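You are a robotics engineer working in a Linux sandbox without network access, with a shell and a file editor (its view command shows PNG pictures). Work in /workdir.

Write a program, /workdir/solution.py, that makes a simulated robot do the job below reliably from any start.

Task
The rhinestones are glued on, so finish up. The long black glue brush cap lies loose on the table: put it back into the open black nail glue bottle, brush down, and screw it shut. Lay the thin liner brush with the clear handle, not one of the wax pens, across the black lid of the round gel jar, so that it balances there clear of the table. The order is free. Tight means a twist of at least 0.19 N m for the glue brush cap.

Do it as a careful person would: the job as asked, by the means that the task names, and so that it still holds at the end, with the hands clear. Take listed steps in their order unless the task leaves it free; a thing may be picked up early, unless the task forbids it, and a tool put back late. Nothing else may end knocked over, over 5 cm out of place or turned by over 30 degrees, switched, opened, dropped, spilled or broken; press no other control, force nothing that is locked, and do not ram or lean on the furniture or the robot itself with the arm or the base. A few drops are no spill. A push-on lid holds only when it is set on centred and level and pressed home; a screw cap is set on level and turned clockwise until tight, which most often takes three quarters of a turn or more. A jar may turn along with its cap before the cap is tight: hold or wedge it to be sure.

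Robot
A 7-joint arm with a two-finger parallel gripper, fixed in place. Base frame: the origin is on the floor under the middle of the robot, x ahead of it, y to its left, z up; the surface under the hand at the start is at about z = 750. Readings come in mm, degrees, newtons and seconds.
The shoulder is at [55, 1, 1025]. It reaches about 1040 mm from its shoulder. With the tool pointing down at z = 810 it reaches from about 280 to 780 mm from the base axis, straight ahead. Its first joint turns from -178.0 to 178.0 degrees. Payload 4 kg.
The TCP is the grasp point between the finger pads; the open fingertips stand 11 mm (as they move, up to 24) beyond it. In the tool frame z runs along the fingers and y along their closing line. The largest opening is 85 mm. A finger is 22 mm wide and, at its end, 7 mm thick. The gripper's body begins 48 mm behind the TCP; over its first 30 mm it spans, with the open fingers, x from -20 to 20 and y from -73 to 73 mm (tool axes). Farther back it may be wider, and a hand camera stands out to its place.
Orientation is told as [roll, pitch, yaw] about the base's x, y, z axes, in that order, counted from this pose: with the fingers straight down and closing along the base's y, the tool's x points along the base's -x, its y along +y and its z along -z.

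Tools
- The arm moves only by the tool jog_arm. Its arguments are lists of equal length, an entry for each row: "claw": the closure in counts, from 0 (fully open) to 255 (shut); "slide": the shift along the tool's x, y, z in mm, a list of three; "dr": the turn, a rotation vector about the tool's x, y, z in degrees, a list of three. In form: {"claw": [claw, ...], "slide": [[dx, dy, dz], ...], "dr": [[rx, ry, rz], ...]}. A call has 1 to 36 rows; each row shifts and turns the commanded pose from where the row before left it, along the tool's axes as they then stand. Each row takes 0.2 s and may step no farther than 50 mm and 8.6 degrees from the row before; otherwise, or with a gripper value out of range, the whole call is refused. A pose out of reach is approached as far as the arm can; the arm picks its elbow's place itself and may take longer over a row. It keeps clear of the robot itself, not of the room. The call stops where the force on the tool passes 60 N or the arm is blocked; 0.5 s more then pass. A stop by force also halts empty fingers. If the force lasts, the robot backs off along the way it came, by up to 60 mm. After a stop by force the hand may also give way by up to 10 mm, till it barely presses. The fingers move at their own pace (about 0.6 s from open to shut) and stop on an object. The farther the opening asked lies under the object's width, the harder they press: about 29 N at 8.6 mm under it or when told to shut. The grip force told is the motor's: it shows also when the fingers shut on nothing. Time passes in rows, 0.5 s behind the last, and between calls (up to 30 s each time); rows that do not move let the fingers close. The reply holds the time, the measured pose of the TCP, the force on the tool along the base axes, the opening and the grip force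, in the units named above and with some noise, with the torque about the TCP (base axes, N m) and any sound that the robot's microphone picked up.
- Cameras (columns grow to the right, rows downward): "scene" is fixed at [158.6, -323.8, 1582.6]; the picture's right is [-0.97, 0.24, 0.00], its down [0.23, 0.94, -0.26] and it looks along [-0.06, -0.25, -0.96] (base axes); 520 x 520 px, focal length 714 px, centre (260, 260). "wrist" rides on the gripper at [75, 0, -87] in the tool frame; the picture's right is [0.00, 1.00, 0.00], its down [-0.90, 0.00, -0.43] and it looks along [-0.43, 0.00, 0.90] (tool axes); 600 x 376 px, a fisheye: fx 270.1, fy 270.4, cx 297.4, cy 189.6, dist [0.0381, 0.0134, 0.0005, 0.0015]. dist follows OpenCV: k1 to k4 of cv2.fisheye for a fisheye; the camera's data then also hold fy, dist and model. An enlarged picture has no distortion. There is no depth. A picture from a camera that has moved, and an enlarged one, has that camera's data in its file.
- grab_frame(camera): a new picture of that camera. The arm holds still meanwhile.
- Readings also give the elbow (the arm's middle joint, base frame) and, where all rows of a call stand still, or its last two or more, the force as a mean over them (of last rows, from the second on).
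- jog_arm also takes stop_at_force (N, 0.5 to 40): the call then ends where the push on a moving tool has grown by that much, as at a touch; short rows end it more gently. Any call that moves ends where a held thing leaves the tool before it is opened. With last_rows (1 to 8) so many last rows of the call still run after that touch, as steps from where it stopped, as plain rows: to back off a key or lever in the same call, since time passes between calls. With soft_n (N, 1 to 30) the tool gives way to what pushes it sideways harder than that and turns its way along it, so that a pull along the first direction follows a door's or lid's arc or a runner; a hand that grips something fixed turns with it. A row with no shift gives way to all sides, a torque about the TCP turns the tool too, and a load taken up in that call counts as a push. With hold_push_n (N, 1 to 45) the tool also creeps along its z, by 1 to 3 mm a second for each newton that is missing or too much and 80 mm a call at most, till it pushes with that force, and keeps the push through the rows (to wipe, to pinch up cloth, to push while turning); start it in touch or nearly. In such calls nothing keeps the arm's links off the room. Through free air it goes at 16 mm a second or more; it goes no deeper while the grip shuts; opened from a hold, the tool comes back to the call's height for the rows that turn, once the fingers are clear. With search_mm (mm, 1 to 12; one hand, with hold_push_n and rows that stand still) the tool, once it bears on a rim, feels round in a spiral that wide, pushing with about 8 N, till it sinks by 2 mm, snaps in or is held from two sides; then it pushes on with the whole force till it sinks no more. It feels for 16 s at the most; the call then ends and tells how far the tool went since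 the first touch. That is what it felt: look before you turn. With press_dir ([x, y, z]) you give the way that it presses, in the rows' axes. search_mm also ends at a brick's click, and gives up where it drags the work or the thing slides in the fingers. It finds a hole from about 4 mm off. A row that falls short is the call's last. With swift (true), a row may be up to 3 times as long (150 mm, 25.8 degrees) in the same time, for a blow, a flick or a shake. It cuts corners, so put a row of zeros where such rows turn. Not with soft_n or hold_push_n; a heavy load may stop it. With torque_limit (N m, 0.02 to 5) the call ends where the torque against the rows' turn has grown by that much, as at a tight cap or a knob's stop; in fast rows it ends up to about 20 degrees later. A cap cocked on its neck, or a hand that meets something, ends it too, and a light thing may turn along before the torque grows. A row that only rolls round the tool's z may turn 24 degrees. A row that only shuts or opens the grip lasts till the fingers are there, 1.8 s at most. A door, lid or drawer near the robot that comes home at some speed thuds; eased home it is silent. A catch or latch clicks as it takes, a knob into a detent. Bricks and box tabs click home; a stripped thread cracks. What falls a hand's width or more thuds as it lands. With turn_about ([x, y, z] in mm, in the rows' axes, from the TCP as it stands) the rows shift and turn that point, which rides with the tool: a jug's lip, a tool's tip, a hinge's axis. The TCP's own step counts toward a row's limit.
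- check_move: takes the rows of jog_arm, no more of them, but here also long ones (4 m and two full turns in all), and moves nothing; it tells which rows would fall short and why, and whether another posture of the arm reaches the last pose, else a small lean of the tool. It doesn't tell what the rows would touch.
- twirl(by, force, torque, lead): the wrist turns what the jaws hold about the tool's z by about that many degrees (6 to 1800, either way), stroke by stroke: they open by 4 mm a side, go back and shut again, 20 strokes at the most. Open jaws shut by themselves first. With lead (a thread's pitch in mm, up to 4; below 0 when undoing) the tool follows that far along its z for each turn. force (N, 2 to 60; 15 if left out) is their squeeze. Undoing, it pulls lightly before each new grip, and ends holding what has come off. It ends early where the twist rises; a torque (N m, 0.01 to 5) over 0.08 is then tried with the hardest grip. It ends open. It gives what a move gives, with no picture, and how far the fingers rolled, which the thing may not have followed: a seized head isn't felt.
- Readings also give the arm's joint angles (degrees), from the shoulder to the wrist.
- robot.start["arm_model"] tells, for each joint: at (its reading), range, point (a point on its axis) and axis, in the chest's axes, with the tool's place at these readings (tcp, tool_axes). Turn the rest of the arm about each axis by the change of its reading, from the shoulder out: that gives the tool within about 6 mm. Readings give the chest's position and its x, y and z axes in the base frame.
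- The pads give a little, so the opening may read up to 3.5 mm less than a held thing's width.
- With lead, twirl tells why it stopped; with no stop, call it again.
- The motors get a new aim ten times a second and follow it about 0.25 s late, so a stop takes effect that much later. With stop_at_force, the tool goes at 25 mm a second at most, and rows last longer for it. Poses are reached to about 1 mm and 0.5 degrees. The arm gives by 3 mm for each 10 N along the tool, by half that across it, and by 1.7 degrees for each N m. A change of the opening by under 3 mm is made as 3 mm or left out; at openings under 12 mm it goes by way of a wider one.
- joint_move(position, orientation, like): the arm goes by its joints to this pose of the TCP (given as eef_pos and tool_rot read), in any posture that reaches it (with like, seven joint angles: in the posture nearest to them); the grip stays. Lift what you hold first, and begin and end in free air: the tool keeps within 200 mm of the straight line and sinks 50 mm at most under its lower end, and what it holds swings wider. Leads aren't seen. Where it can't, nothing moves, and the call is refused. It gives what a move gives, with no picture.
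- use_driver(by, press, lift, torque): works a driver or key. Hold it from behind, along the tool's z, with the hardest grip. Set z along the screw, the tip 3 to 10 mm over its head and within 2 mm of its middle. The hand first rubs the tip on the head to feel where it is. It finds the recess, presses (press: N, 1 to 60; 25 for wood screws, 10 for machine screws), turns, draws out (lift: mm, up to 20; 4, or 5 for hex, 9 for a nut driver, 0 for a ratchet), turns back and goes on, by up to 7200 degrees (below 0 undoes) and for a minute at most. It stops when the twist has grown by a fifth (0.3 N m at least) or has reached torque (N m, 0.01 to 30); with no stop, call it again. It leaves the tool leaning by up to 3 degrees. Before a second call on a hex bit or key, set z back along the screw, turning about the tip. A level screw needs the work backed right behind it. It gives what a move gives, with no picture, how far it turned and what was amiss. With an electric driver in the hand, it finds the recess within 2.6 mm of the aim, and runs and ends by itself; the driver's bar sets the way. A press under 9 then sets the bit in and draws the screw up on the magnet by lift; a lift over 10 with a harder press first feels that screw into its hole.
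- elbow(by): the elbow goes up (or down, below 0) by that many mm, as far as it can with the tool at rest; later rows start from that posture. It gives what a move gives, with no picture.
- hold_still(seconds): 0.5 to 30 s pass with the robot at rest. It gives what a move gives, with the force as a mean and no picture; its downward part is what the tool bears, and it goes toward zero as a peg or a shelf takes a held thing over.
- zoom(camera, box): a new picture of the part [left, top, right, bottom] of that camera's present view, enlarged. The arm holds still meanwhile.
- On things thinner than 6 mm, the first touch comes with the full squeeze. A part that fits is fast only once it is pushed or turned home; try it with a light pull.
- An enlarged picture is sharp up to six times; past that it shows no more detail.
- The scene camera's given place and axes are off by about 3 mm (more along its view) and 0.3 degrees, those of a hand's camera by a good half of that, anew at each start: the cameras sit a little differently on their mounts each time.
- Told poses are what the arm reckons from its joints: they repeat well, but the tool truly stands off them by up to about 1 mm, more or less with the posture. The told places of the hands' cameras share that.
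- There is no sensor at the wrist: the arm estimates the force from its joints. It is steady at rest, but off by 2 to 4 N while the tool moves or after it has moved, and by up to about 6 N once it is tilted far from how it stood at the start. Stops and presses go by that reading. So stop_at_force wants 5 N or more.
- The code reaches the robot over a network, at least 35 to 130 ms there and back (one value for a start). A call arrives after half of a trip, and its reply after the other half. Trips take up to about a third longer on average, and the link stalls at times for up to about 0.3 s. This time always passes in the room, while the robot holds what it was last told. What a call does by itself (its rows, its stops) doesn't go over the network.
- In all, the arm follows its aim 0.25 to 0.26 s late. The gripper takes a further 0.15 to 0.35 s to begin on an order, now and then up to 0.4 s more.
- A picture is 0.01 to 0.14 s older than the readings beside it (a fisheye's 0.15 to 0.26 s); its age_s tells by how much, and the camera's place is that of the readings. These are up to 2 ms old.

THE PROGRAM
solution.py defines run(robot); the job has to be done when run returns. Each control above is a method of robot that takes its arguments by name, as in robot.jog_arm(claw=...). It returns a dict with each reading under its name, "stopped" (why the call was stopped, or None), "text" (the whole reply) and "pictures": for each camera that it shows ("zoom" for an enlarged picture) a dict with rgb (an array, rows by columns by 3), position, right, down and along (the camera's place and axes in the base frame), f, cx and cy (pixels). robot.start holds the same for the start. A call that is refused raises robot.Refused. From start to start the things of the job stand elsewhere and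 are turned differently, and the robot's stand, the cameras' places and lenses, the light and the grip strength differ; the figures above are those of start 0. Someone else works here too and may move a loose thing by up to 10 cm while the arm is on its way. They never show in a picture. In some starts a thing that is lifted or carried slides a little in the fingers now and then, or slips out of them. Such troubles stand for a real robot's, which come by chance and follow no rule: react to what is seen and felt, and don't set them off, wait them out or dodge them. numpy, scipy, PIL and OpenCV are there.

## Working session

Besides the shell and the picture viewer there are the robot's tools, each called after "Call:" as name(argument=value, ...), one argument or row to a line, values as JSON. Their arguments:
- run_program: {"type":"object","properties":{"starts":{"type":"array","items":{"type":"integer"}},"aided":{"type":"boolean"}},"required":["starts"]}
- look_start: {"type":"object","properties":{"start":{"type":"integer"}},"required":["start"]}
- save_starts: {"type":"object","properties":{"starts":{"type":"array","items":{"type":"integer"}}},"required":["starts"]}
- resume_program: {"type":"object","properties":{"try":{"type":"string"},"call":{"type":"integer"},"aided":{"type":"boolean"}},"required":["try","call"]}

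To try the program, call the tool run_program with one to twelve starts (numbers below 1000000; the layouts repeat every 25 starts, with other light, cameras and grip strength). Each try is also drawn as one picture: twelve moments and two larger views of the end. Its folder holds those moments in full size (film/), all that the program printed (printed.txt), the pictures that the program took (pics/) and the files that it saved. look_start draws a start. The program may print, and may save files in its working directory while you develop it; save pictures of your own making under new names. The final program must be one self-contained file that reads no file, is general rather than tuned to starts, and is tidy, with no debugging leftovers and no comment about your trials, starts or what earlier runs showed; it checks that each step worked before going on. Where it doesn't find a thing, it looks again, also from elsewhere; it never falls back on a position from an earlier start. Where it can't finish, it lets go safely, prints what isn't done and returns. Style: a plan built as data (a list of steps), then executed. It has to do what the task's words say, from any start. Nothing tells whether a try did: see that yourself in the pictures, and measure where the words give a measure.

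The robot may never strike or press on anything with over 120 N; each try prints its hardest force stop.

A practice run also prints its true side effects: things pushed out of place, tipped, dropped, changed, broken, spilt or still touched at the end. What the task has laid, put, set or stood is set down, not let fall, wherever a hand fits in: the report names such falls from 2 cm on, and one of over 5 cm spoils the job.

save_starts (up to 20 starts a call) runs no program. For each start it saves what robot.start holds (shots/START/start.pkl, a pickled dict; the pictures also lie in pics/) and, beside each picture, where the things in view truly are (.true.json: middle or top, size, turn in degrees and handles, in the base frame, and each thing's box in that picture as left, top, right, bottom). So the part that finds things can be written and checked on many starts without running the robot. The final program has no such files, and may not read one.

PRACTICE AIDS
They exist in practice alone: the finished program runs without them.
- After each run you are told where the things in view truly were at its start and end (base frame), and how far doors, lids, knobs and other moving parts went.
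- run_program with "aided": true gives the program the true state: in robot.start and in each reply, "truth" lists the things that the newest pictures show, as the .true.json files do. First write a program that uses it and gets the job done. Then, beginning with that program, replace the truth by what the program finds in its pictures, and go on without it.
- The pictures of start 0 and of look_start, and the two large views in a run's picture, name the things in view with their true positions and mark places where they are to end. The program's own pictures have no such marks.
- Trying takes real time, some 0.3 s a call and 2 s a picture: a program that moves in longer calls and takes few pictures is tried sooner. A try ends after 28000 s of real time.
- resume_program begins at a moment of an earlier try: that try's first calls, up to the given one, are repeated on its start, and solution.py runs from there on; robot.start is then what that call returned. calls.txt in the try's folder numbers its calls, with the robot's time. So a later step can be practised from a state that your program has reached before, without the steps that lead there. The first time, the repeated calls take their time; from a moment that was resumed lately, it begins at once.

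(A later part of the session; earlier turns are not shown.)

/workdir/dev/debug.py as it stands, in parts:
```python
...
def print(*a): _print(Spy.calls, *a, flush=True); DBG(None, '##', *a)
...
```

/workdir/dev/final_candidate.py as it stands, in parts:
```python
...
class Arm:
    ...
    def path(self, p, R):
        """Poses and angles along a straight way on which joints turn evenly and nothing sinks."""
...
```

```bash
cd /workdir && for d in runs/045_* runs/046_* runs/047_*; do echo "$d calls=$(wc -l < $d/calls.txt) twirls=$(grep -c twirl $d/calls.txt)"; done; ls dev/src; cat dev/src/f* | head -260
```

```text
runs/045_start3011 calls=189 twirls=0
runs/045_start3012 calls=185 twirls=0
runs/045_start3013 calls=204 twirls=0
runs/045_start3014 calls=188 twirls=0
runs/045_start3015 calls=188 twirls=0
runs/045_start3016 calls=190 twirls=0
runs/045_start3017 calls=209 twirls=0
runs/045_start3018 calls=186 twirls=0
runs/045_start3019 calls=222 twirls=0
runs/045_start3020 calls=191 twirls=0
runs/045_start3021 calls=241 twirls=0
runs/045_start3022 calls=226 twirls=0
runs/046_start3000 calls=188 twirls=0
runs/046_start3001 calls=195 twirls=0
runs/046_start3002 calls=193 twirls=0
runs/046_start3003 calls=193 twirls=0
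runs/046_start3004 calls=195 twirls=0
runs/046_start3005 calls=194 twirls=0
runs/046_start3006 calls=186 twirls=0
runs/046_start3007 calls=188 twirls=0
runs/046_start3008 calls=250 twirls=0
runs/046_start3009 calls=184 twirls=0
runs/046_start3010 calls=251 twirls=0
runs/046_start3023 calls=191 twirls=0
runs/047_start3024 calls=210 twirls=0
a_head.py
b_vision.py
c_fit.py
d_room.py
e_arm.py
f_find.py
g_handle.py
h_cap.py
i_liner.py
j_plan.py
# ---------------------------------------------------------------- finding the things

HOVER = TABLE + 148     # the hand travels at this height or above

# For a close look: how much to show around the thing, and its place in the tool's axes.
CLOSE_LOOKS = {"bottle": (50, (0, 0, 125)),
               "cap": (85, (30, 0, 145)),
               "sticker": (35, (0, 0, 55)),
               "liner": (110, (30, 0, 160)),
               "laid liner": (110, (30, 0, 140)),
               "jar": (55, (50, 0, 120))}


class Job:
    """The arm, and what is known about the bench."""

    def __init__(self, robot):
        self.robot, self.arm = robot, Arm(robot)
        self.joints = self.arm.joints
        # A picture that shows nothing usable raises one of the last two.
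        self.troubles = Setback, robot.Refused, ValueError, cv2.error
        self.setbacks = 0   # each one changes the places from which the hand looks
        self.centre = self.room = None
        self.views = []
        self.seen = {}
        self.rest = None    # the pose in which the thing in the hand was taken

    def scene(self):
        return self.robot.grab_frame(camera="scene")["pictures"]["scene"]


def work_centre(job):
    """A point amid the things: in front of the jar, else where the scene camera looks."""
    cam, shoulder = job.scene(), job.joints.shoulder
    aim = cam["position"] + cam["along"] * (LID - cam["position"][2]) / cam["along"][2]
    jar = sightings(cam, "jar", aim, 400, 1.5)[0]
    toward = jar.at if jar.score > 0.4 else aim
    radius = np.clip(apart(toward, shoulder) - 60, 500, 620)
    return shoulder + radius * level(job.joints.outward(toward))


def survey(job):
    """Take wide pictures from three places and map what stands where."""
    if job.centre is None:
        job.centre = work_centre(job)
    radius, outward = apart(job.centre, job.joints.shoulder), job.joints.outward(job.centre)
    if not job.arm.load:
        job.arm.grip(85)
    job.views = []
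    for swing, back in ((-22, 20), (22, 20), (0, 50)):
        angle = outward + swing + (4, 8, -4)[job.setbacks % 3]
        spot = job.joints.shoulder + (radius - back) * level(angle)
        job.arm.travel(at_height(spot, TABLE + 290), upright(angle))
        job.views.insert(0, job.arm.picture())
    job.room = Room(job.views, job.centre)


def candidates(job, name):
    """Likely places of a thing, from one overview after another."""
    tried = []
    for cam in job.views + [None]:
        cam = cam or job.scene()
        found = sightings(cam, name, at_height(job.centre, KINDS[name].height), 330, 1.5, count=5)
        found = [sightings(cam, name, s.at, 6, 1.0, [bearing(s.heading)])[0] for s in found]
        for rough in sorted(found, key=lambda s: -s.score)[:2]:
            if (rough.score > 0.33 and job.room.inland(rough.at) > -15
                    and all(apart(rough.at, other) > 20 for other in tried)):
                tried.append(rough.at)
                yield rough


def camera_side(job, thing):
    """The bearing along a lying thing that the wrist takes most easily."""
    outward = level(job.joints.outward(thing.at))
    return bearing(thing.heading if thing.heading @ outward > 0 else -thing.heading)


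def inspect(job, name, rough):
    """Look at a likely place from close by, and once more if the thing is off the middle."""
    size, place = CLOSE_LOOKS[name]
    for _ in range(2):
        lying = KINDS[name].heading_step < 360
        angle = camera_side(job, rough) if lying else job.joints.outward(rough.at)
        cam = job.arm.look(rough.at, angle + (0, 40, -40)[job.setbacks % 3], size, place)
        seen = recognise(cam, name, rough.at, 32)
        if not seen or apart(seen.at, rough.at) < 12:
            break
        rough = seen
    return seen


def find(job, name):
    for rough in candidates(job, name):
        seen = inspect(job, name, rough)
        if seen:
            job.seen[name] = seen
            return
    raise Setback(f"no {name} in sight")


def gauge_bottle(job):
    """Two looks from opposite sides fix the bottle's place and the camera's place on the hand."""
    arm, bottle = job.arm, job.seen["bottle"]
    rows, spots = [], []
    for side in (90, -90):
        cam = arm.look(bottle.at, job.joints.outward(bottle.at) + side, *CLOSE_LOOKS["bottle"])
        seen = recognise(cam, "bottle", bottle.at, 12)
        if not seen:
            raise Setback("the bottle is no longer there")
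        base = fit_outline(cam, [(BOTTLE, 1, None)], at_height(seen.at, TABLE), UP, np.eye(3))[0]
        rows.append(np.hstack([np.eye(3)[:, :2], -arm.R]))
        spots.append(base - TABLE * UP)
    x, y, *error = np.linalg.lstsq(np.vstack(rows), np.concatenate(spots), rcond=None)[0]
    if np.linalg.norm(error) > 7:
        raise Setback("the two looks at the bottle disagree")
    arm.eye = arm.eye + error
    if np.linalg.norm(error) > 1.5:
        job.views = [dict(cam, position=cam["position"] + cam["tool"] @ error) for cam in job.views]
        job.room = Room(job.views, job.centre)
    job.seen["bottle"] = bottle._replace(at=np.array([x, y, bottle.at[2]]))
    job.room.remove(np.array([x, y, TABLE]), UP, BOTTLE)
    job.room.add(np.array([x, y, TABLE]), UP, BOTTLE)
    DBG(job, 'bottle', x, y, error)  #D
```

```bash
cd /workdir && cat dev/src/h_cap.py
```

```text
# ---------------------------------------------------------------- setting the cap on

BOTTLE_OPENING = 38
CAP_OPENING = 30
CAP_WIDTH = 2 * CAP_RADIUS
CAP_ENDS = (-30, CAP_LENGTH - 30)       # top and brush tip, from the point that is sighted
SKIRT = HANDLE[-1][0] / CAP_LENGTH      # where the handle ends, as a share of the cap's length


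def insertions(job, top, axis):
    """Costs of the orientations that set the cap on; its top and axis are in the tool's axes."""
    bottle = job.seen["bottle"].at
    tilt = np.arctan2(axis[2], -axis[0])
    for swing in range(-100, 101, 10):
        ahead = level(job.joints.outward(bottle) + swing)
        R = tool_frame(np.cos(tilt) * ahead - np.sin(tilt) * UP, UP)
        p = at_height(bottle, LOOSE) - R @ top
        postures = [job.joints.posture(p + height * UP, R) for height in (-5, 45, 95)]
        if all(q is not None for q in postures):
            gap = job.room.clearance(p - 5 * UP, R, 40)
            leeway = min(min(job.joints.leeway(q), abs(q[5])) for q in postures)
            if gap > 4:
                yield max(0, 20 - gap) + max(0, 15 - leeway) + abs(swing) / 20, R


def cap_grips(job):
    """Costs of the ways to take the cap crosswise so that it can be set on the bottle."""
    cap = job.seen["cap"]
    for tilt in (15, 20, 10, 5):
        R = tool_frame(np.tan(np.radians(tilt)) * cap.heading - UP, -cap.heading)
        for along in (-12, -17, -6, 0, 5):
            p = low_grip(cap.at + along * cap.heading, R, CAP_OPENING)
            cost = cost_of_descent(job, p, R, CAP_OPENING)
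            if cost < np.inf:
                top = cap.at + CAP_ENDS[0] * cap.heading
                cost += cheapest(insertions(job, (top - p) @ R, cap.heading @ R))[0]
                yield cost + abs(tilt - 15) / 2 + abs(along + 12) / 4, (along, R)


def within_upright_reach(job, spot, spare=22):
    """Whether the hand can stand straight over a spot, with some reach to spare."""
    outward = job.joints.outward(spot)
    farther = at_height(spot + spare * level(outward), HOVER)
    return job.joints.posture(farther, upright(outward)) is not None


def bottle_shifts(job):
    """Costs of the short, straight ways to a place where the hand can work on bottle and cap."""
    start, cap = at_height(job.seen["bottle"].at, MOUTH - 5), job.seen["cap"]
    cap_line = cap.at + np.linspace(*CAP_ENDS, 20)[:, None] * cap.heading
    outward = job.joints.outward(start)
    holds = [(0, upright(outward + side)) for side in range(-90, 90, 30)]
    holds += [(lean / 3, job.joints.lean(start, lean) @ upright(outward)) for lean in (10, 20, 30)]
    holds = [(cost + cost_of_descent(job, start, R, BOTTLE_OPENING), R) for cost, R in holds]
    for distance in (20, 28, 36, 44, 60, 80, 110, 140):
        for angle in range(0, 360, 15):
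            way = np.linspace(start, start + distance * level(angle), 12)[1:]
            from_cap = np.linalg.norm((way[:, None] - cap_line)[..., :2], axis=-1)
            if (within_upright_reach(job, way[-1], 25) and job.room.inland(way[-1]) > 50
                    and job.room.distance(way) > 17
                    and from_cap.min() > 24 and from_cap[-1, :10].min() > 60):
                for cost, R in sorted(holds, key=lambda hold: hold[0])[:3]:
                    cost += max(cost_of_descent(job, p, R, BOTTLE_OPENING) for p in way[::-5])
                    yield cost + distance / 4, (start, way[-1], R)


def shift_bottle(job):
    arm, bottle = job.arm, job.seen["bottle"]
    job.room.remove(at_height(bottle.at, TABLE), UP, BOTTLE)
    start, goal, R = choose(bottle_shifts(job), "no room to move the bottle")
    DBG(job, 'shift', start, goal)  #D
    arm.grip(BOTTLE_OPENING)
    come_down(job, start, R)
    if not recognise(arm.picture(bottle.at, 45), "bottle", bottle.at, 3, ease=0.15):
        raise Setback("the bottle is no longer there")
    arm.go(start, R, step=8, stop_at_force=8)
    arm.grip(0)
    DBG(job, 'bottle grip', arm.gap)  #D
    if not 18 < arm.gap < 29:
        raise Setback("the fingers did not close on the bottle")
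    arm.load = [(at_height(start, z) - arm.p) @ arm.R for z in (MOUTH, TABLE)]
    job.rest = arm.p, arm.R
    arm.line(start + 6 * UP, step=3)
    arm.go(goal + 6 * UP, step=6, stop_at_force=8)
    set_down(job, goal)
    job.seen["bottle"] = bottle._replace(at=at_height(goal, bottle.at[2]))
    arm.grip(85)
    gauge_bottle(job)


def relay_cap(job):
    along, R = choose(grips_from_above(job, job.seen["cap"], (-2, -10, 6, -18, 14), CAP_OPENING),
                      "no room to take the cap")
    pick_up(job, "cap", along, R, CAP_OPENING, CAP_WIDTH, CAP_ENDS)
    top, tip = lay_aside(job)
    job.arm.grip(85)
    heading = level(bearing(tip - top))
    laid = at_height(top, KINDS["cap"].height) - CAP_ENDS[0] * heading
    cap = inspect(job, "cap", Sighting(laid, heading, 1))
    if not cap:
        raise Setback("the cap rolled away")
    job.seen["cap"] = cap


def make_room(job):
    """Move the bottle a little, or turn the cap round, if the hand could not work as they are."""
    bottle, cap = job.seen["bottle"], job.seen["cap"]
    job.room.remove(cap.at + CAP_ENDS[0] * cap.heading, cap.heading, HANDLE + BRUSH)
    job.room.add(at_height(bottle.at, TABLE), UP, BOTTLE)
    if not within_upright_reach(job, bottle.at):
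        shift_bottle(job)
    elif not cheapest(cap_grips(job))[1] and apart(bottle.at, cap.at) < 60:
        shift_bottle(job)
    if not cheapest(cap_grips(job))[1]:
        relay_cap(job)


def take_cap(job):
    along, R = choose(cap_grips(job), "no room to take the cap")
    DBG(job, 'cap grip', along + 30, np.degrees(np.arccos(-R[2, 2])), cheapest(cap_grips(job))[0])  #D
    pick_up(job, "cap", along, R, CAP_OPENING, CAP_WIDTH, CAP_ENDS)


def gauge_held_cap(job):
    """Measure anew how the cap sits in the fingers; returns the picture."""
    arm = job.arm
    cam = arm.picture(arm.held(0.4), 55)
    top, axis, across = arm.held(0), unit(arm.held(1) - arm.held(0)), arm.R[:, 1]
    parts = [(HANDLE, 1, None), (BRUSH, -1, HANDLE), (STICKER, -1, None)]
    sideways, fits = np.cross(axis, across), []
    slides = (0, 0), (5, 0), (0, 5), (0, -5), (-5, 0), (10, 0), (10, 5), (10, -5), (16, 0)
    for along, aside in slides:
        start = top + along * axis + aside * sideways
        fits.append(fit_outline(cam, parts, start, axis, np.eye(3), (across, sideways)))
        if fits[-1][2] > 0.62:
            break
    top, axis, share = max(fits, key=lambda fit: fit[2])
    load = [(end - arm.p) @ arm.R for end in (top, top + CAP_LENGTH * axis)]
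    DBG(job, 'held', share, len(fits), load[0] - arm.load[0], load[1] - arm.load[1], arm.gap)  #D
    SAVE(cam, [(top, axis, p[0]) for p in parts])  #D
    if share < 0.45:
        raise Setback("the cap sits askew in the fingers")
    arm.load = load
    return cam


def bottle_in(job, cam):
    """Correct the bottle's place from a picture past the held cap; tells whether it shows."""
    bottle = job.seen["bottle"]
    base = at_height(bottle.at, TABLE)
    base, _, share = fit_outline(cam, [(BOTTLE, 1, None)], base, UP, np.eye(3)[:2])
    DBG(job, 'bottle in view', share, (base - bottle.at)[:2])  #D
    SAVE(cam, [(base, UP, BOTTLE)])  #D
    if share > 0.17:
        job.seen["bottle"] = bottle._replace(at=at_height(base, bottle.at[2]))
    return share > 0.17


def cap_over(job, R, point):
    """The pose near R that holds the cap upright with the brush's tip at a point."""
    top, tip = job.arm.load
    R = turn(np.degrees(np.cross(R @ unit(tip - top), -UP))) @ R
    return point - R @ tip, R


def aim_cap(job):
    """Bring the brush's tip just above the bottle's mouth."""
    arm, mouth = job.arm, at_height(job.seen["bottle"].at, MOUTH)
    top, tip = arm.load
    R = choose(insertions(job, top, unit(tip - top)), "no room to set the cap on")
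    arm.travel(*cap_over(job, R, mouth + 40 * UP))
    DBG(job, 'hover', np.round(arm.q))  #D
    gauge_held_cap(job)
    arm.go(*cap_over(job, R, mouth + 6 * UP), stop_at_force=8)
    if not bottle_in(job, gauge_held_cap(job)):
        raise Setback("the bottle is no longer there")
    arm.line(arm.p + np.round(at_height(job.seen["bottle"].at - arm.held(0.75), -2)))


def thread_has_caught(job):
    """Lift the cap a little: once it sits on the neck, the bottle comes up with it."""
    arm, mouth = job.arm, at_height(job.seen["bottle"].at, MOUTH)
    before = arm.picture(mouth, 45)
    bottle_in(job, before)
    arm.line(arm.p + 7 * UP, step=2)
    after = arm.picture(mouth, 45)
    shoulder = at_height(job.seen["bottle"].at, TABLE + 41)
    shoulder += 11 * level(bearing(before["position"] - shoulder))
    lifted = rise_between(before, after, shoulder)
    DBG(job, 'lifted', lifted)  #D
    return lifted > 3


def miss_on_rim(job, p, R):
    """How far the cap was off the mouth when it stood on the rim with the hand in this pose."""
    top, tip = job.arm.load
    eye = p + R @ job.arm.eye
    sight = p + R @ (top + SKIRT * (tip - top)) - eye
    return eye + sight * (MOUTH - eye[2]) / sight[2] - at_height(job.seen["bottle"].at, MOUTH)


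def set_cap_on(job):
    """Lower the cap; where it stands on the bottle's rim, see how far off it is and try again."""
    arm = job.arm
    raster = [np.array([x, y, 0]) for x in range(-7, 8) for y in range(-7, 8)]
    place, tried, aims = np.zeros(3), [], []
    for _ in range(12):
        if not arm.touch(arm.p[2] - (arm.held(0)[2] - LOOSE), slack=6):
            raise Setback("the cap did not meet the bottle")
        DBG(job, 'peck', place[:2], arm.held(0)[2] - LOOSE, (arm.held(SKIRT) - job.seen["bottle"].at)[:2])  #D
        if arm.held(0)[2] > LOOSE + 20:
            raise Setback("the brush did not go into the bottle")
        p, R = arm.p, arm.R
        if thread_has_caught(job):
            break
        arm.line(at_height(arm.p, p[2] + 30), step=6)
        gauge_held_cap(job)
        DBG(job, 'miss', miss_on_rim(job, p, R)[:2])  #D
        tried.append(place)
        aims.append(place - miss_on_rim(job, p, R))
        better = min(raster, key=lambda spot: apart(spot, np.mean(aims[-2:], 0))
                     + 0.9 * sum(apart(spot, other) < 0.5 for other in tried))
        arm.line(arm.p + better - place - 20 * UP, step=6)
        place = better
    else:
        raise Setback("the cap does not go onto the neck")
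    job.seen["sticker"] = Sighting(at_height(job.seen["bottle"].at, LOOSE), UP, 1)
    arm.touch(p[2])
    arm.grip(24)
    arm.grip(40)
    arm.go(arm.p + 75 * UP, step=10)


# ---------------------------------------------------------------- screwing it shut

STROKE = 240
THREAD_PUSH = 10        # N while the cap runs down its thread
HOLDING_PUSH = 46       # N with which the table keeps the bottle from turning,
LEAST_PUSH = 34         # and the least that will do
TIGHT = 0.22            # N m: the 0.19 that are asked, and room for the error of the reading


def gauge_top(job, near, swing):
    """Fix the cap's top from two sides, turning the open hand by swing; glare calls for a third."""
    sights = []
    for angle in (0, swing, -swing / 2):
        if len(sights) == 2:
            break
        if angle:
            job.arm.roll(angle)
        cam = job.arm.picture(near, 25)
        seen = recognise(cam, "sticker", near, 14, ease=0.12)
        if seen:
            ray = unit(seen.at - cam["position"])
            sights.append((np.eye(3) - np.outer(ray, ray), seen.at))
    if len(sights) < 2:
        raise Setback("the cap is not on the bottle")
    top = np.linalg.solve(sum(across for across, _ in sights),
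                          sum(across @ at for across, at in sights))
    miss = max(np.linalg.norm(across @ (top - at)) for across, at in sights)
    DBG(job, 'top', top, miss)  #D
    if miss > 1.5 or not HOME - 3 < top[2] < LOOSE + 7:
        raise Setback("the cap's top is not where it should be")
    job.seen["sticker"] = Sighting(top, UP, 1)
    return top


def find_top(job):
    """Stand the open hand over the cap on the bottle: where it was left, or else wherever it is."""
    arm = job.arm
    if "sticker" not in job.seen:
        survey(job)
        find(job, "sticker")
    top = job.seen.pop("sticker").at
    arm.travel(at_height(top, HOVER), upright(job.joints.outward(top)))
    arm.grip(36)
    gauge_top(job, top, -STROKE / 2)


def screw_down(job):
    """Turn the cap clockwise, stroke by stroke under a light push, until it sinks no more."""
    arm, top = job.arm, job.seen["sticker"].at
    for _ in range(7):
        R = upright(job.joints.outward(top) + STROKE / 2)
        arm.go(at_height(top, arm.p[2]), R)
        arm.go(top - 8 * UP, step=10, stop_at_force=10)
        arm.grip(0)
        if abs(arm.gap - CAP_WIDTH) > 3:
            raise Setback("the fingers did not close on the cap")
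        idle = arm.push
        arm.press(top, R, idle + THREAD_PUSH)
        arm.roll(STROKE)
        arm.press(arm.p, arm.R, idle)
        arm.grip(32)
        before, top = top, gauge_top(job, top, -STROKE)
        if top[2] < HOME + 1.5 and before[2] - top[2] < 1.2:
            return
    raise Setback("the cap does not go down its thread")


def tighten(job):
    """Press on the cap with the shut fingertips, so that the table holds the bottle, and turn."""
    arm, top = job.arm, job.seen["sticker"].at
    R = upright(job.joints.outward(top) + 60)
    arm.go(arm.p + (top[2] + 36 - arm.p[2]) * UP)
    arm.grip(0)
    arm.go(top + 28 * UP, R)
    idle = arm.push
    arm.press(top, R, idle + HOLDING_PUSH)
    DBG(job, 'pressed', idle, arm.push, arm.p - top, apart(top, job.joints.shoulder))  #D
    for _ in range(2):
        arm.roll(25, 2.5)
        arm.line(at_height(top, arm.p[2]), upright(bearing(arm.R[:, 0])))
    held = arm.push - idle > LEAST_PUSH
    yaw, push = bearing(arm.R[:, 0]), arm.push  #D
    tight = any(arm.roll(12, 2, torque_limit=TIGHT) for _ in range(3))
    DBG(job, 'tight', tight, wrap(yaw - bearing(arm.R[:, 0])), push, arm.p - top)  #D
    arm.press(arm.p, arm.R, idle)
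    arm.go(at_height(top, HOVER), step=10)
    arm.grip(36)
    if gauge_top(job, top, 120)[2] > HOME + 3 or not (held and tight):
        raise Setback("the cap is not tight")
```

```bash
cd /workdir && ls runs/046_start3010 runs/046_start3010/pics | head -120; sed -n 1,55p runs/046_start3010/calls.txt | tr '\n' ';'
```

```text
runs/046_start3010:
calls.txt
film
film.png
pics
printed.txt
solution.py

runs/046_start3010/pics:
000_scene.json
000_scene.png
000_wrist.json
000_wrist.png
001_scene.json
001_scene.png
007_wrist.json
007_wrist.png
012_wrist.json
012_wrist.png
016_wrist.json
016_wrist.png
021_zoom.json
021_zoom.png
025_zoom.json
025_zoom.png
029_zoom.json
029_zoom.png
034_zoom.json
034_zoom.png
042_zoom.json
042_zoom.png
064_zoom.json
064_zoom.png
066_zoom.json
066_zoom.png
070_zoom.json
070_zoom.png
072_zoom.json
072_zoom.png
074_zoom.json
074_zoom.png
078_zoom.json
078_zoom.png
080_zoom.json
080_zoom.png
082_zoom.json
082_zoom.png
086_zoom.json
086_zoom.png
088_zoom.json
088_zoom.png
090_zoom.json
090_zoom.png
094_zoom.json
094_zoom.png
096_zoom.json
096_zoom.png
098_zoom.json
098_zoom.png
102_zoom.json
102_zoom.png
104_zoom.json
104_zoom.png
106_zoom.json
106_zoom.png
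110_zoom.json
110_zoom.png
112_zoom.json
112_zoom.png
114_zoom.json
114_zoom.png
117_zoom.json
117_zoom.png
120_zoom.json
120_zoom.png
122_zoom.json
122_zoom.png
125_zoom.json
125_zoom.png
128_zoom.json
128_zoom.png
130_zoom.json
130_zoom.png
133_zoom.json
133_zoom.png
135_zoom.json
135_zoom.png
138_zoom.json
138_zoom.png
141_zoom.json
141_zoom.png
143_zoom.json
143_zoom.png
145_zoom.json
145_zoom.png
149_zoom.json
149_zoom.png
151_zoom.json
151_zoom.png
168_zoom.json
168_zoom.png
170_zoom.json
170_zoom.png
179_zoom.json
179_zoom.png
182_zoom.json
182_zoom.png
192_zoom.json
192_zoom.png
194_zoom.json
194_zoom.png
204_zoom.json
204_zoom.png
206_zoom.json
206_zoom.png
215_zoom.json
215_zoom.png
217_zoom.json
217_zoom.png
238_zoom.json
1 0.1 s grab_frame;2 1.4 s jog_arm;3 5.3 s joint_move;4 9.2 s joint_move;5 10.0 s jog_arm;6 10.1 s grab_frame;7 12.1 s joint_move;8 14.6 s joint_move;9 15.4 s jog_arm;10 15.6 s grab_frame;11 18.1 s joint_move;12 18.9 s jog_arm;13 19.1 s grab_frame;14 21.5 s joint_move;15 22.9 s joint_move;16 23.8 s jog_arm;17 23.9 s zoom;18 29.3 s joint_move;19 30.1 s jog_arm;20 30.2 s zoom;21 40.2 s joint_move;22 41.0 s jog_arm;23 41.1 s zoom;24 50.6 s joint_move;25 53.8 s joint_move;26 54.6 s jog_arm;27 54.7 s zoom;28 62.1 s jog_arm;29 63.7 s joint_move;30 65.4 s joint_move;31 66.3 s jog_arm;32 70.7 s jog_arm;33 70.8 s zoom;34 74.4 s jog_arm;35 76.7 s jog_arm;36 77.8 s jog_arm;37 79.0 s jog_arm;38 80.6 s jog_arm;39 82.8 s jog_arm;40 84.9 s joint_move;41 86.7 s joint_move;42 88.5 s joint_move;43 90.3 s joint_move;44 92.1 s joint_move;45 94.0 s joint_move;46 95.7 s joint_move;47 97.5 s joint_move;48 99.4 s joint_move;49 100.2 s jog_arm;50 100.4 s zoom;51 102.7 s jog_arm;52 102.8 s zoom;53 103.9 s jog_arm;54 109.6 s jog_arm;55 109.7 s zoom;
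```

```bash
cd /workdir && python3 - <<'E'
import glob,re
for d in sorted(glob.glob('runs/04[567]_*')):
    c=[l.split()[-1] for l in open(d+'/calls.txt')]
    s=''.join({'jog_arm':'j','zoom':'z','joint_move':'m','grab_frame':'g'}.get(x,'?') for x in c)
    m=max(re.findall(r'zjzjjz(?:jzjzjjz)*jzjjjjj',s) or [''],key=len)
    print(d, 'set-on attempts', m.count('jzjzjjz')+1 if m else '?')
from PIL import Image, ImageDraw
import os
d='runs/046_start3010/pics/'
fs=sorted(glob.glob(d+'*_zoom.png'))
fs=[f for f in fs if 64<=int(os.path.basename(f)[:3])<=151]
print(len(fs), Image.open(fs[0]).size)
sel=fs[:2]+fs[2::3]
W=400
im=Image.new('RGB',(W*5,W*3))
for i,f in enumerate(sel[:15]):
    t=Image.open(f).convert('RGB').resize((W,W)); 
    t=t.point(lambda v:int(255*(v/255)**0.6))
    ImageDraw.Draw(t).text((5,5),os.path.basename(f),fill=(255,255,0))
    im.paste(t,(W*(i%5),W*(i//5)))
im.save('dev/m3010.png')
E
```

```text
runs/045_start3011 set-on attempts ?
runs/045_start3012 set-on attempts ?
runs/045_start3013 set-on attempts ?
runs/045_start3014 set-on attempts ?
runs/045_start3015 set-on attempts ?
runs/045_start3016 set-on attempts ?
runs/045_start3017 set-on attempts ?
runs/045_start3018 set-on attempts ?
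runs/045_start3019 set-on attempts ?
runs/045_start3020 set-on attempts ?
runs/045_start3021 set-on attempts ?
runs/045_start3022 set-on attempts 6
runs/046_start3000 set-on attempts ?
runs/046_start3001 set-on attempts ?
runs/046_start3002 set-on attempts ?
runs/046_start3003 set-on attempts 2
runs/046_start3004 set-on attempts ?
runs/046_start3005 set-on attempts ?
runs/046_start3006 set-on attempts ?
runs/046_start3007 set-on attempts ?
runs/046_start3008 set-on attempts ?
runs/046_start3009 set-on attempts ?
runs/046_start3010 set-on attempts 11
runs/046_start3023 set-on attempts ?
runs/047_start3024 set-on attempts ?
34 (600, 600)
```

View /workdir/dev/m3010.png

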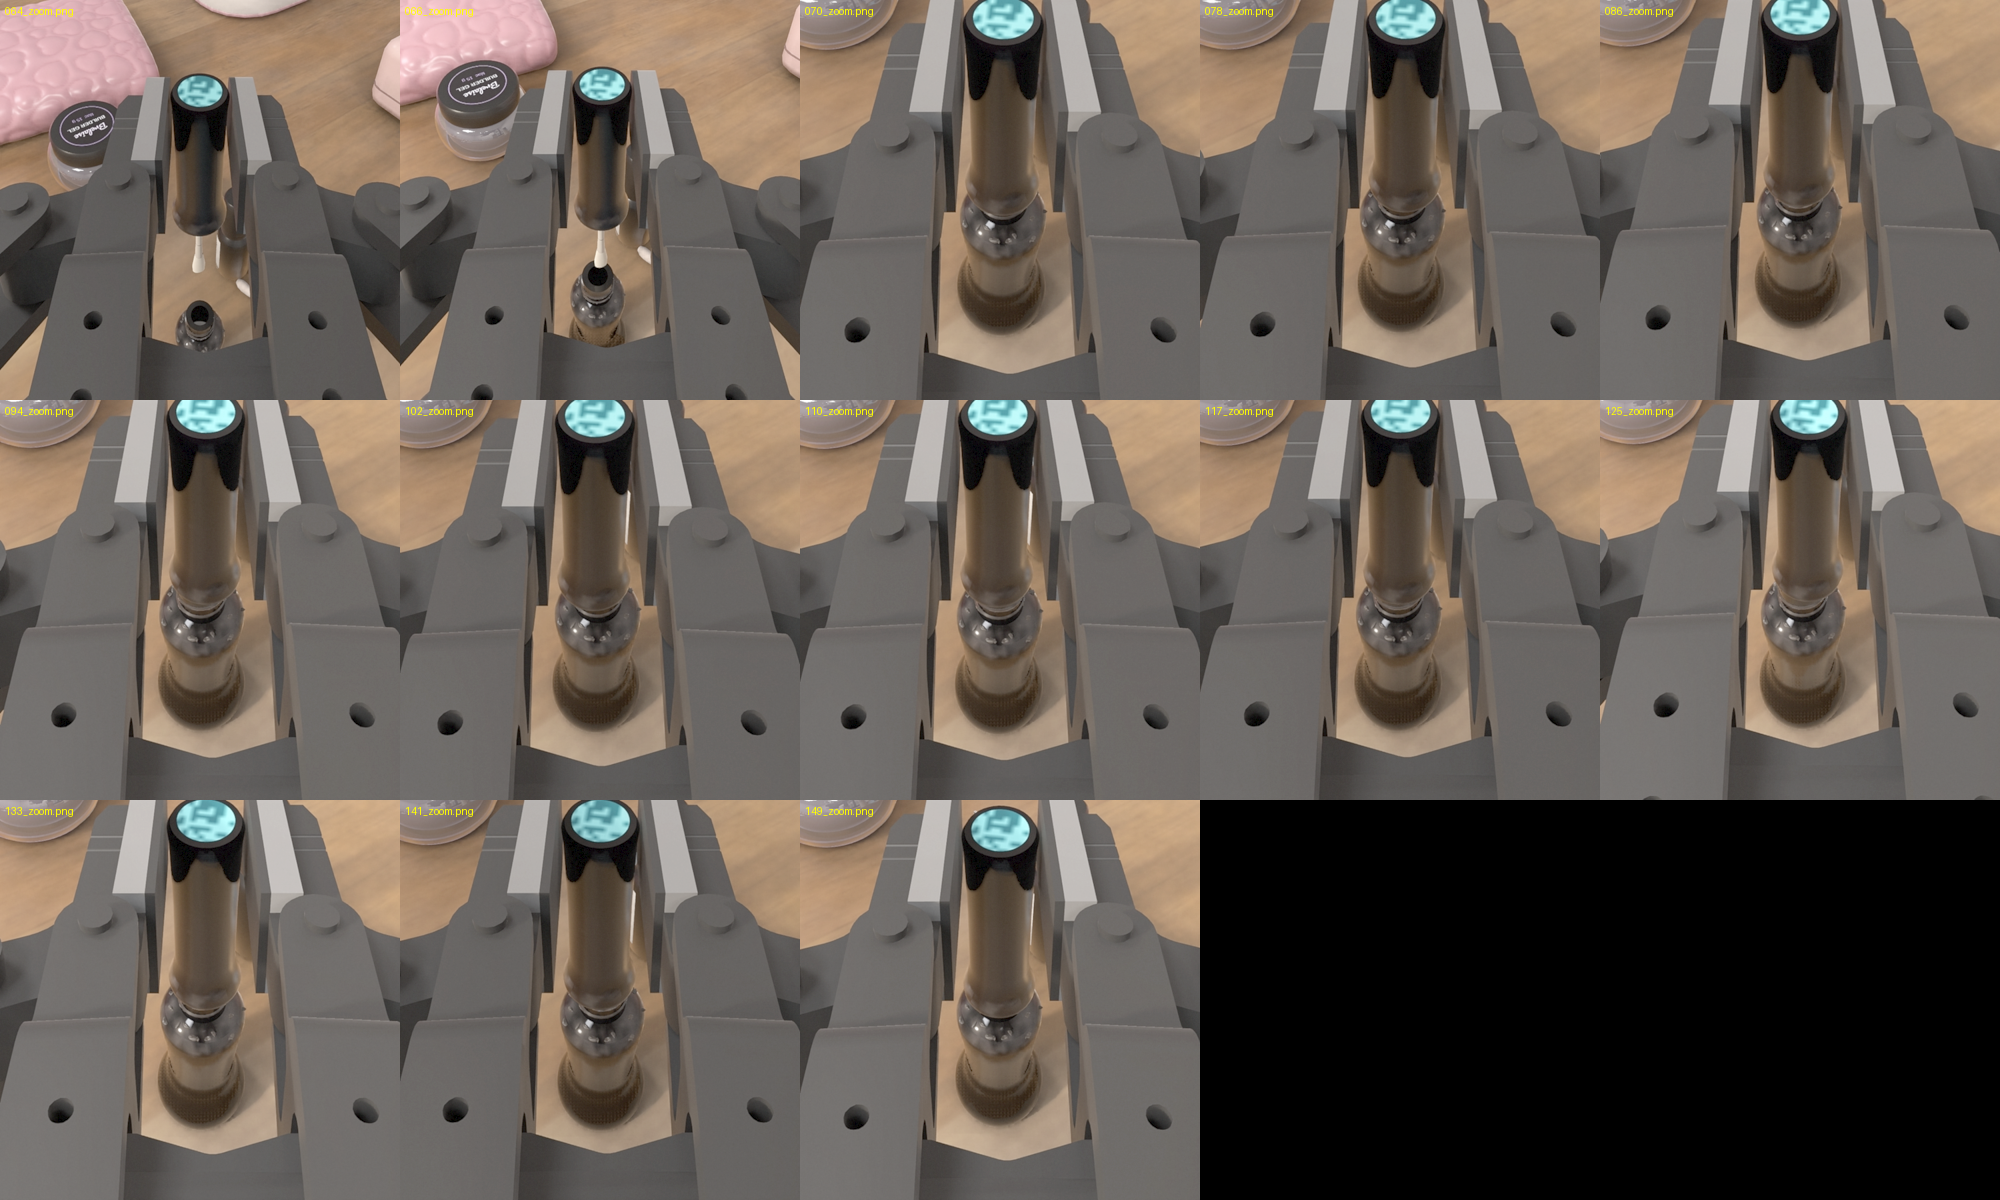

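```bash
cd /workdir && python3 - <<'E'
import glob,re
for d in sorted(glob.glob('runs/04[567]_*')):
    c=[l.split()[-1] for l in open(d+'/calls.txt')]
    s=''.join({'jog_arm':'j','zoom':'z','joint_move':'m','grab_frame':'g'}.get(x,'?') for x in c)
    parts=[p for p in re.split('m+',s) if 'zjz' in p]
    p=parts[0]
    print(d, 'attempts', (p.count('z')-1)//3, p)
E
```

```text
runs/045_start3011 attempts 1 jzjzjjzjzjjjj
runs/045_start3012 attempts 1 jzjzjjzjzjjjj
runs/045_start3013 attempts 2 jzjzjjzjzjzjjzjzjjjj
runs/045_start3014 attempts 1 jzjzjjzjzjjjj
runs/045_start3015 attempts 2 jzjzjjzjzjzjjzjzjjjj
runs/045_start3016 attempts 1 jzjzjjzjzjjjj
runs/045_start3017 attempts 3 jzjzjjzjzjzjjzjzjzjjzjzjjjj
runs/045_start3018 attempts 1 jzjjzjjzjzjjjj
runs/045_start3019 attempts 5 jzjjzjjzjzjzjjzjzjzjjzjzjzjjzjzjzjjzjzjjjj
runs/045_start3020 attempts 1 jzjjzjjzjzjjjj
runs/045_start3021 attempts 5 jzjzjjzjzjzjjzjzjzjjzjzjzjjzjzjzjjzjzjjjj
runs/045_start3022 attempts 6 jzjzjjzjzjzjjzjzjzjjzjzjzjjzjzjzjjzjzjzjjzjzjjjjj
runs/046_start3000 attempts 1 jzjzjjzjzjjjj
runs/046_start3001 attempts 1 jzjzjjzjzjjjj
runs/046_start3002 attempts 1 jzjjzjjzjzjjjj
runs/046_start3003 attempts 2 jzjzjjzjzjzjjzjzjjjjj
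runs/046_start3004 attempts 3 jzjzjjzjzjzjjzjzjzjjzjzjjjj
runs/046_start3005 attempts 1 jzjzjjzjzjjjj
runs/046_start3006 attempts 2 jzjzjjzjzjzjjzjzjjjj
runs/046_start3007 attempts 1 jzjzjjzjzjjjj
runs/046_start3008 attempts 1 jzjzjjzjzjjjj
runs/046_start3009 attempts 1 jzjzjjzjzjjjj
runs/046_start3010 attempts 11 jzjzjjzjzjzjjzjzjzjjzjzjzjjzjzjzjjzjzjzjjzjzjzjjzjzjzjjzjzjzjjzjzjzjjzjzjzjjzjzjjjjj
runs/046_start3023 attempts 1 jzjjzjjzjzjjjj
runs/047_start3024 attempts 4 jzjzjjzjzjzjjzjzjzjjzjzjzjjzjzjjjj
```

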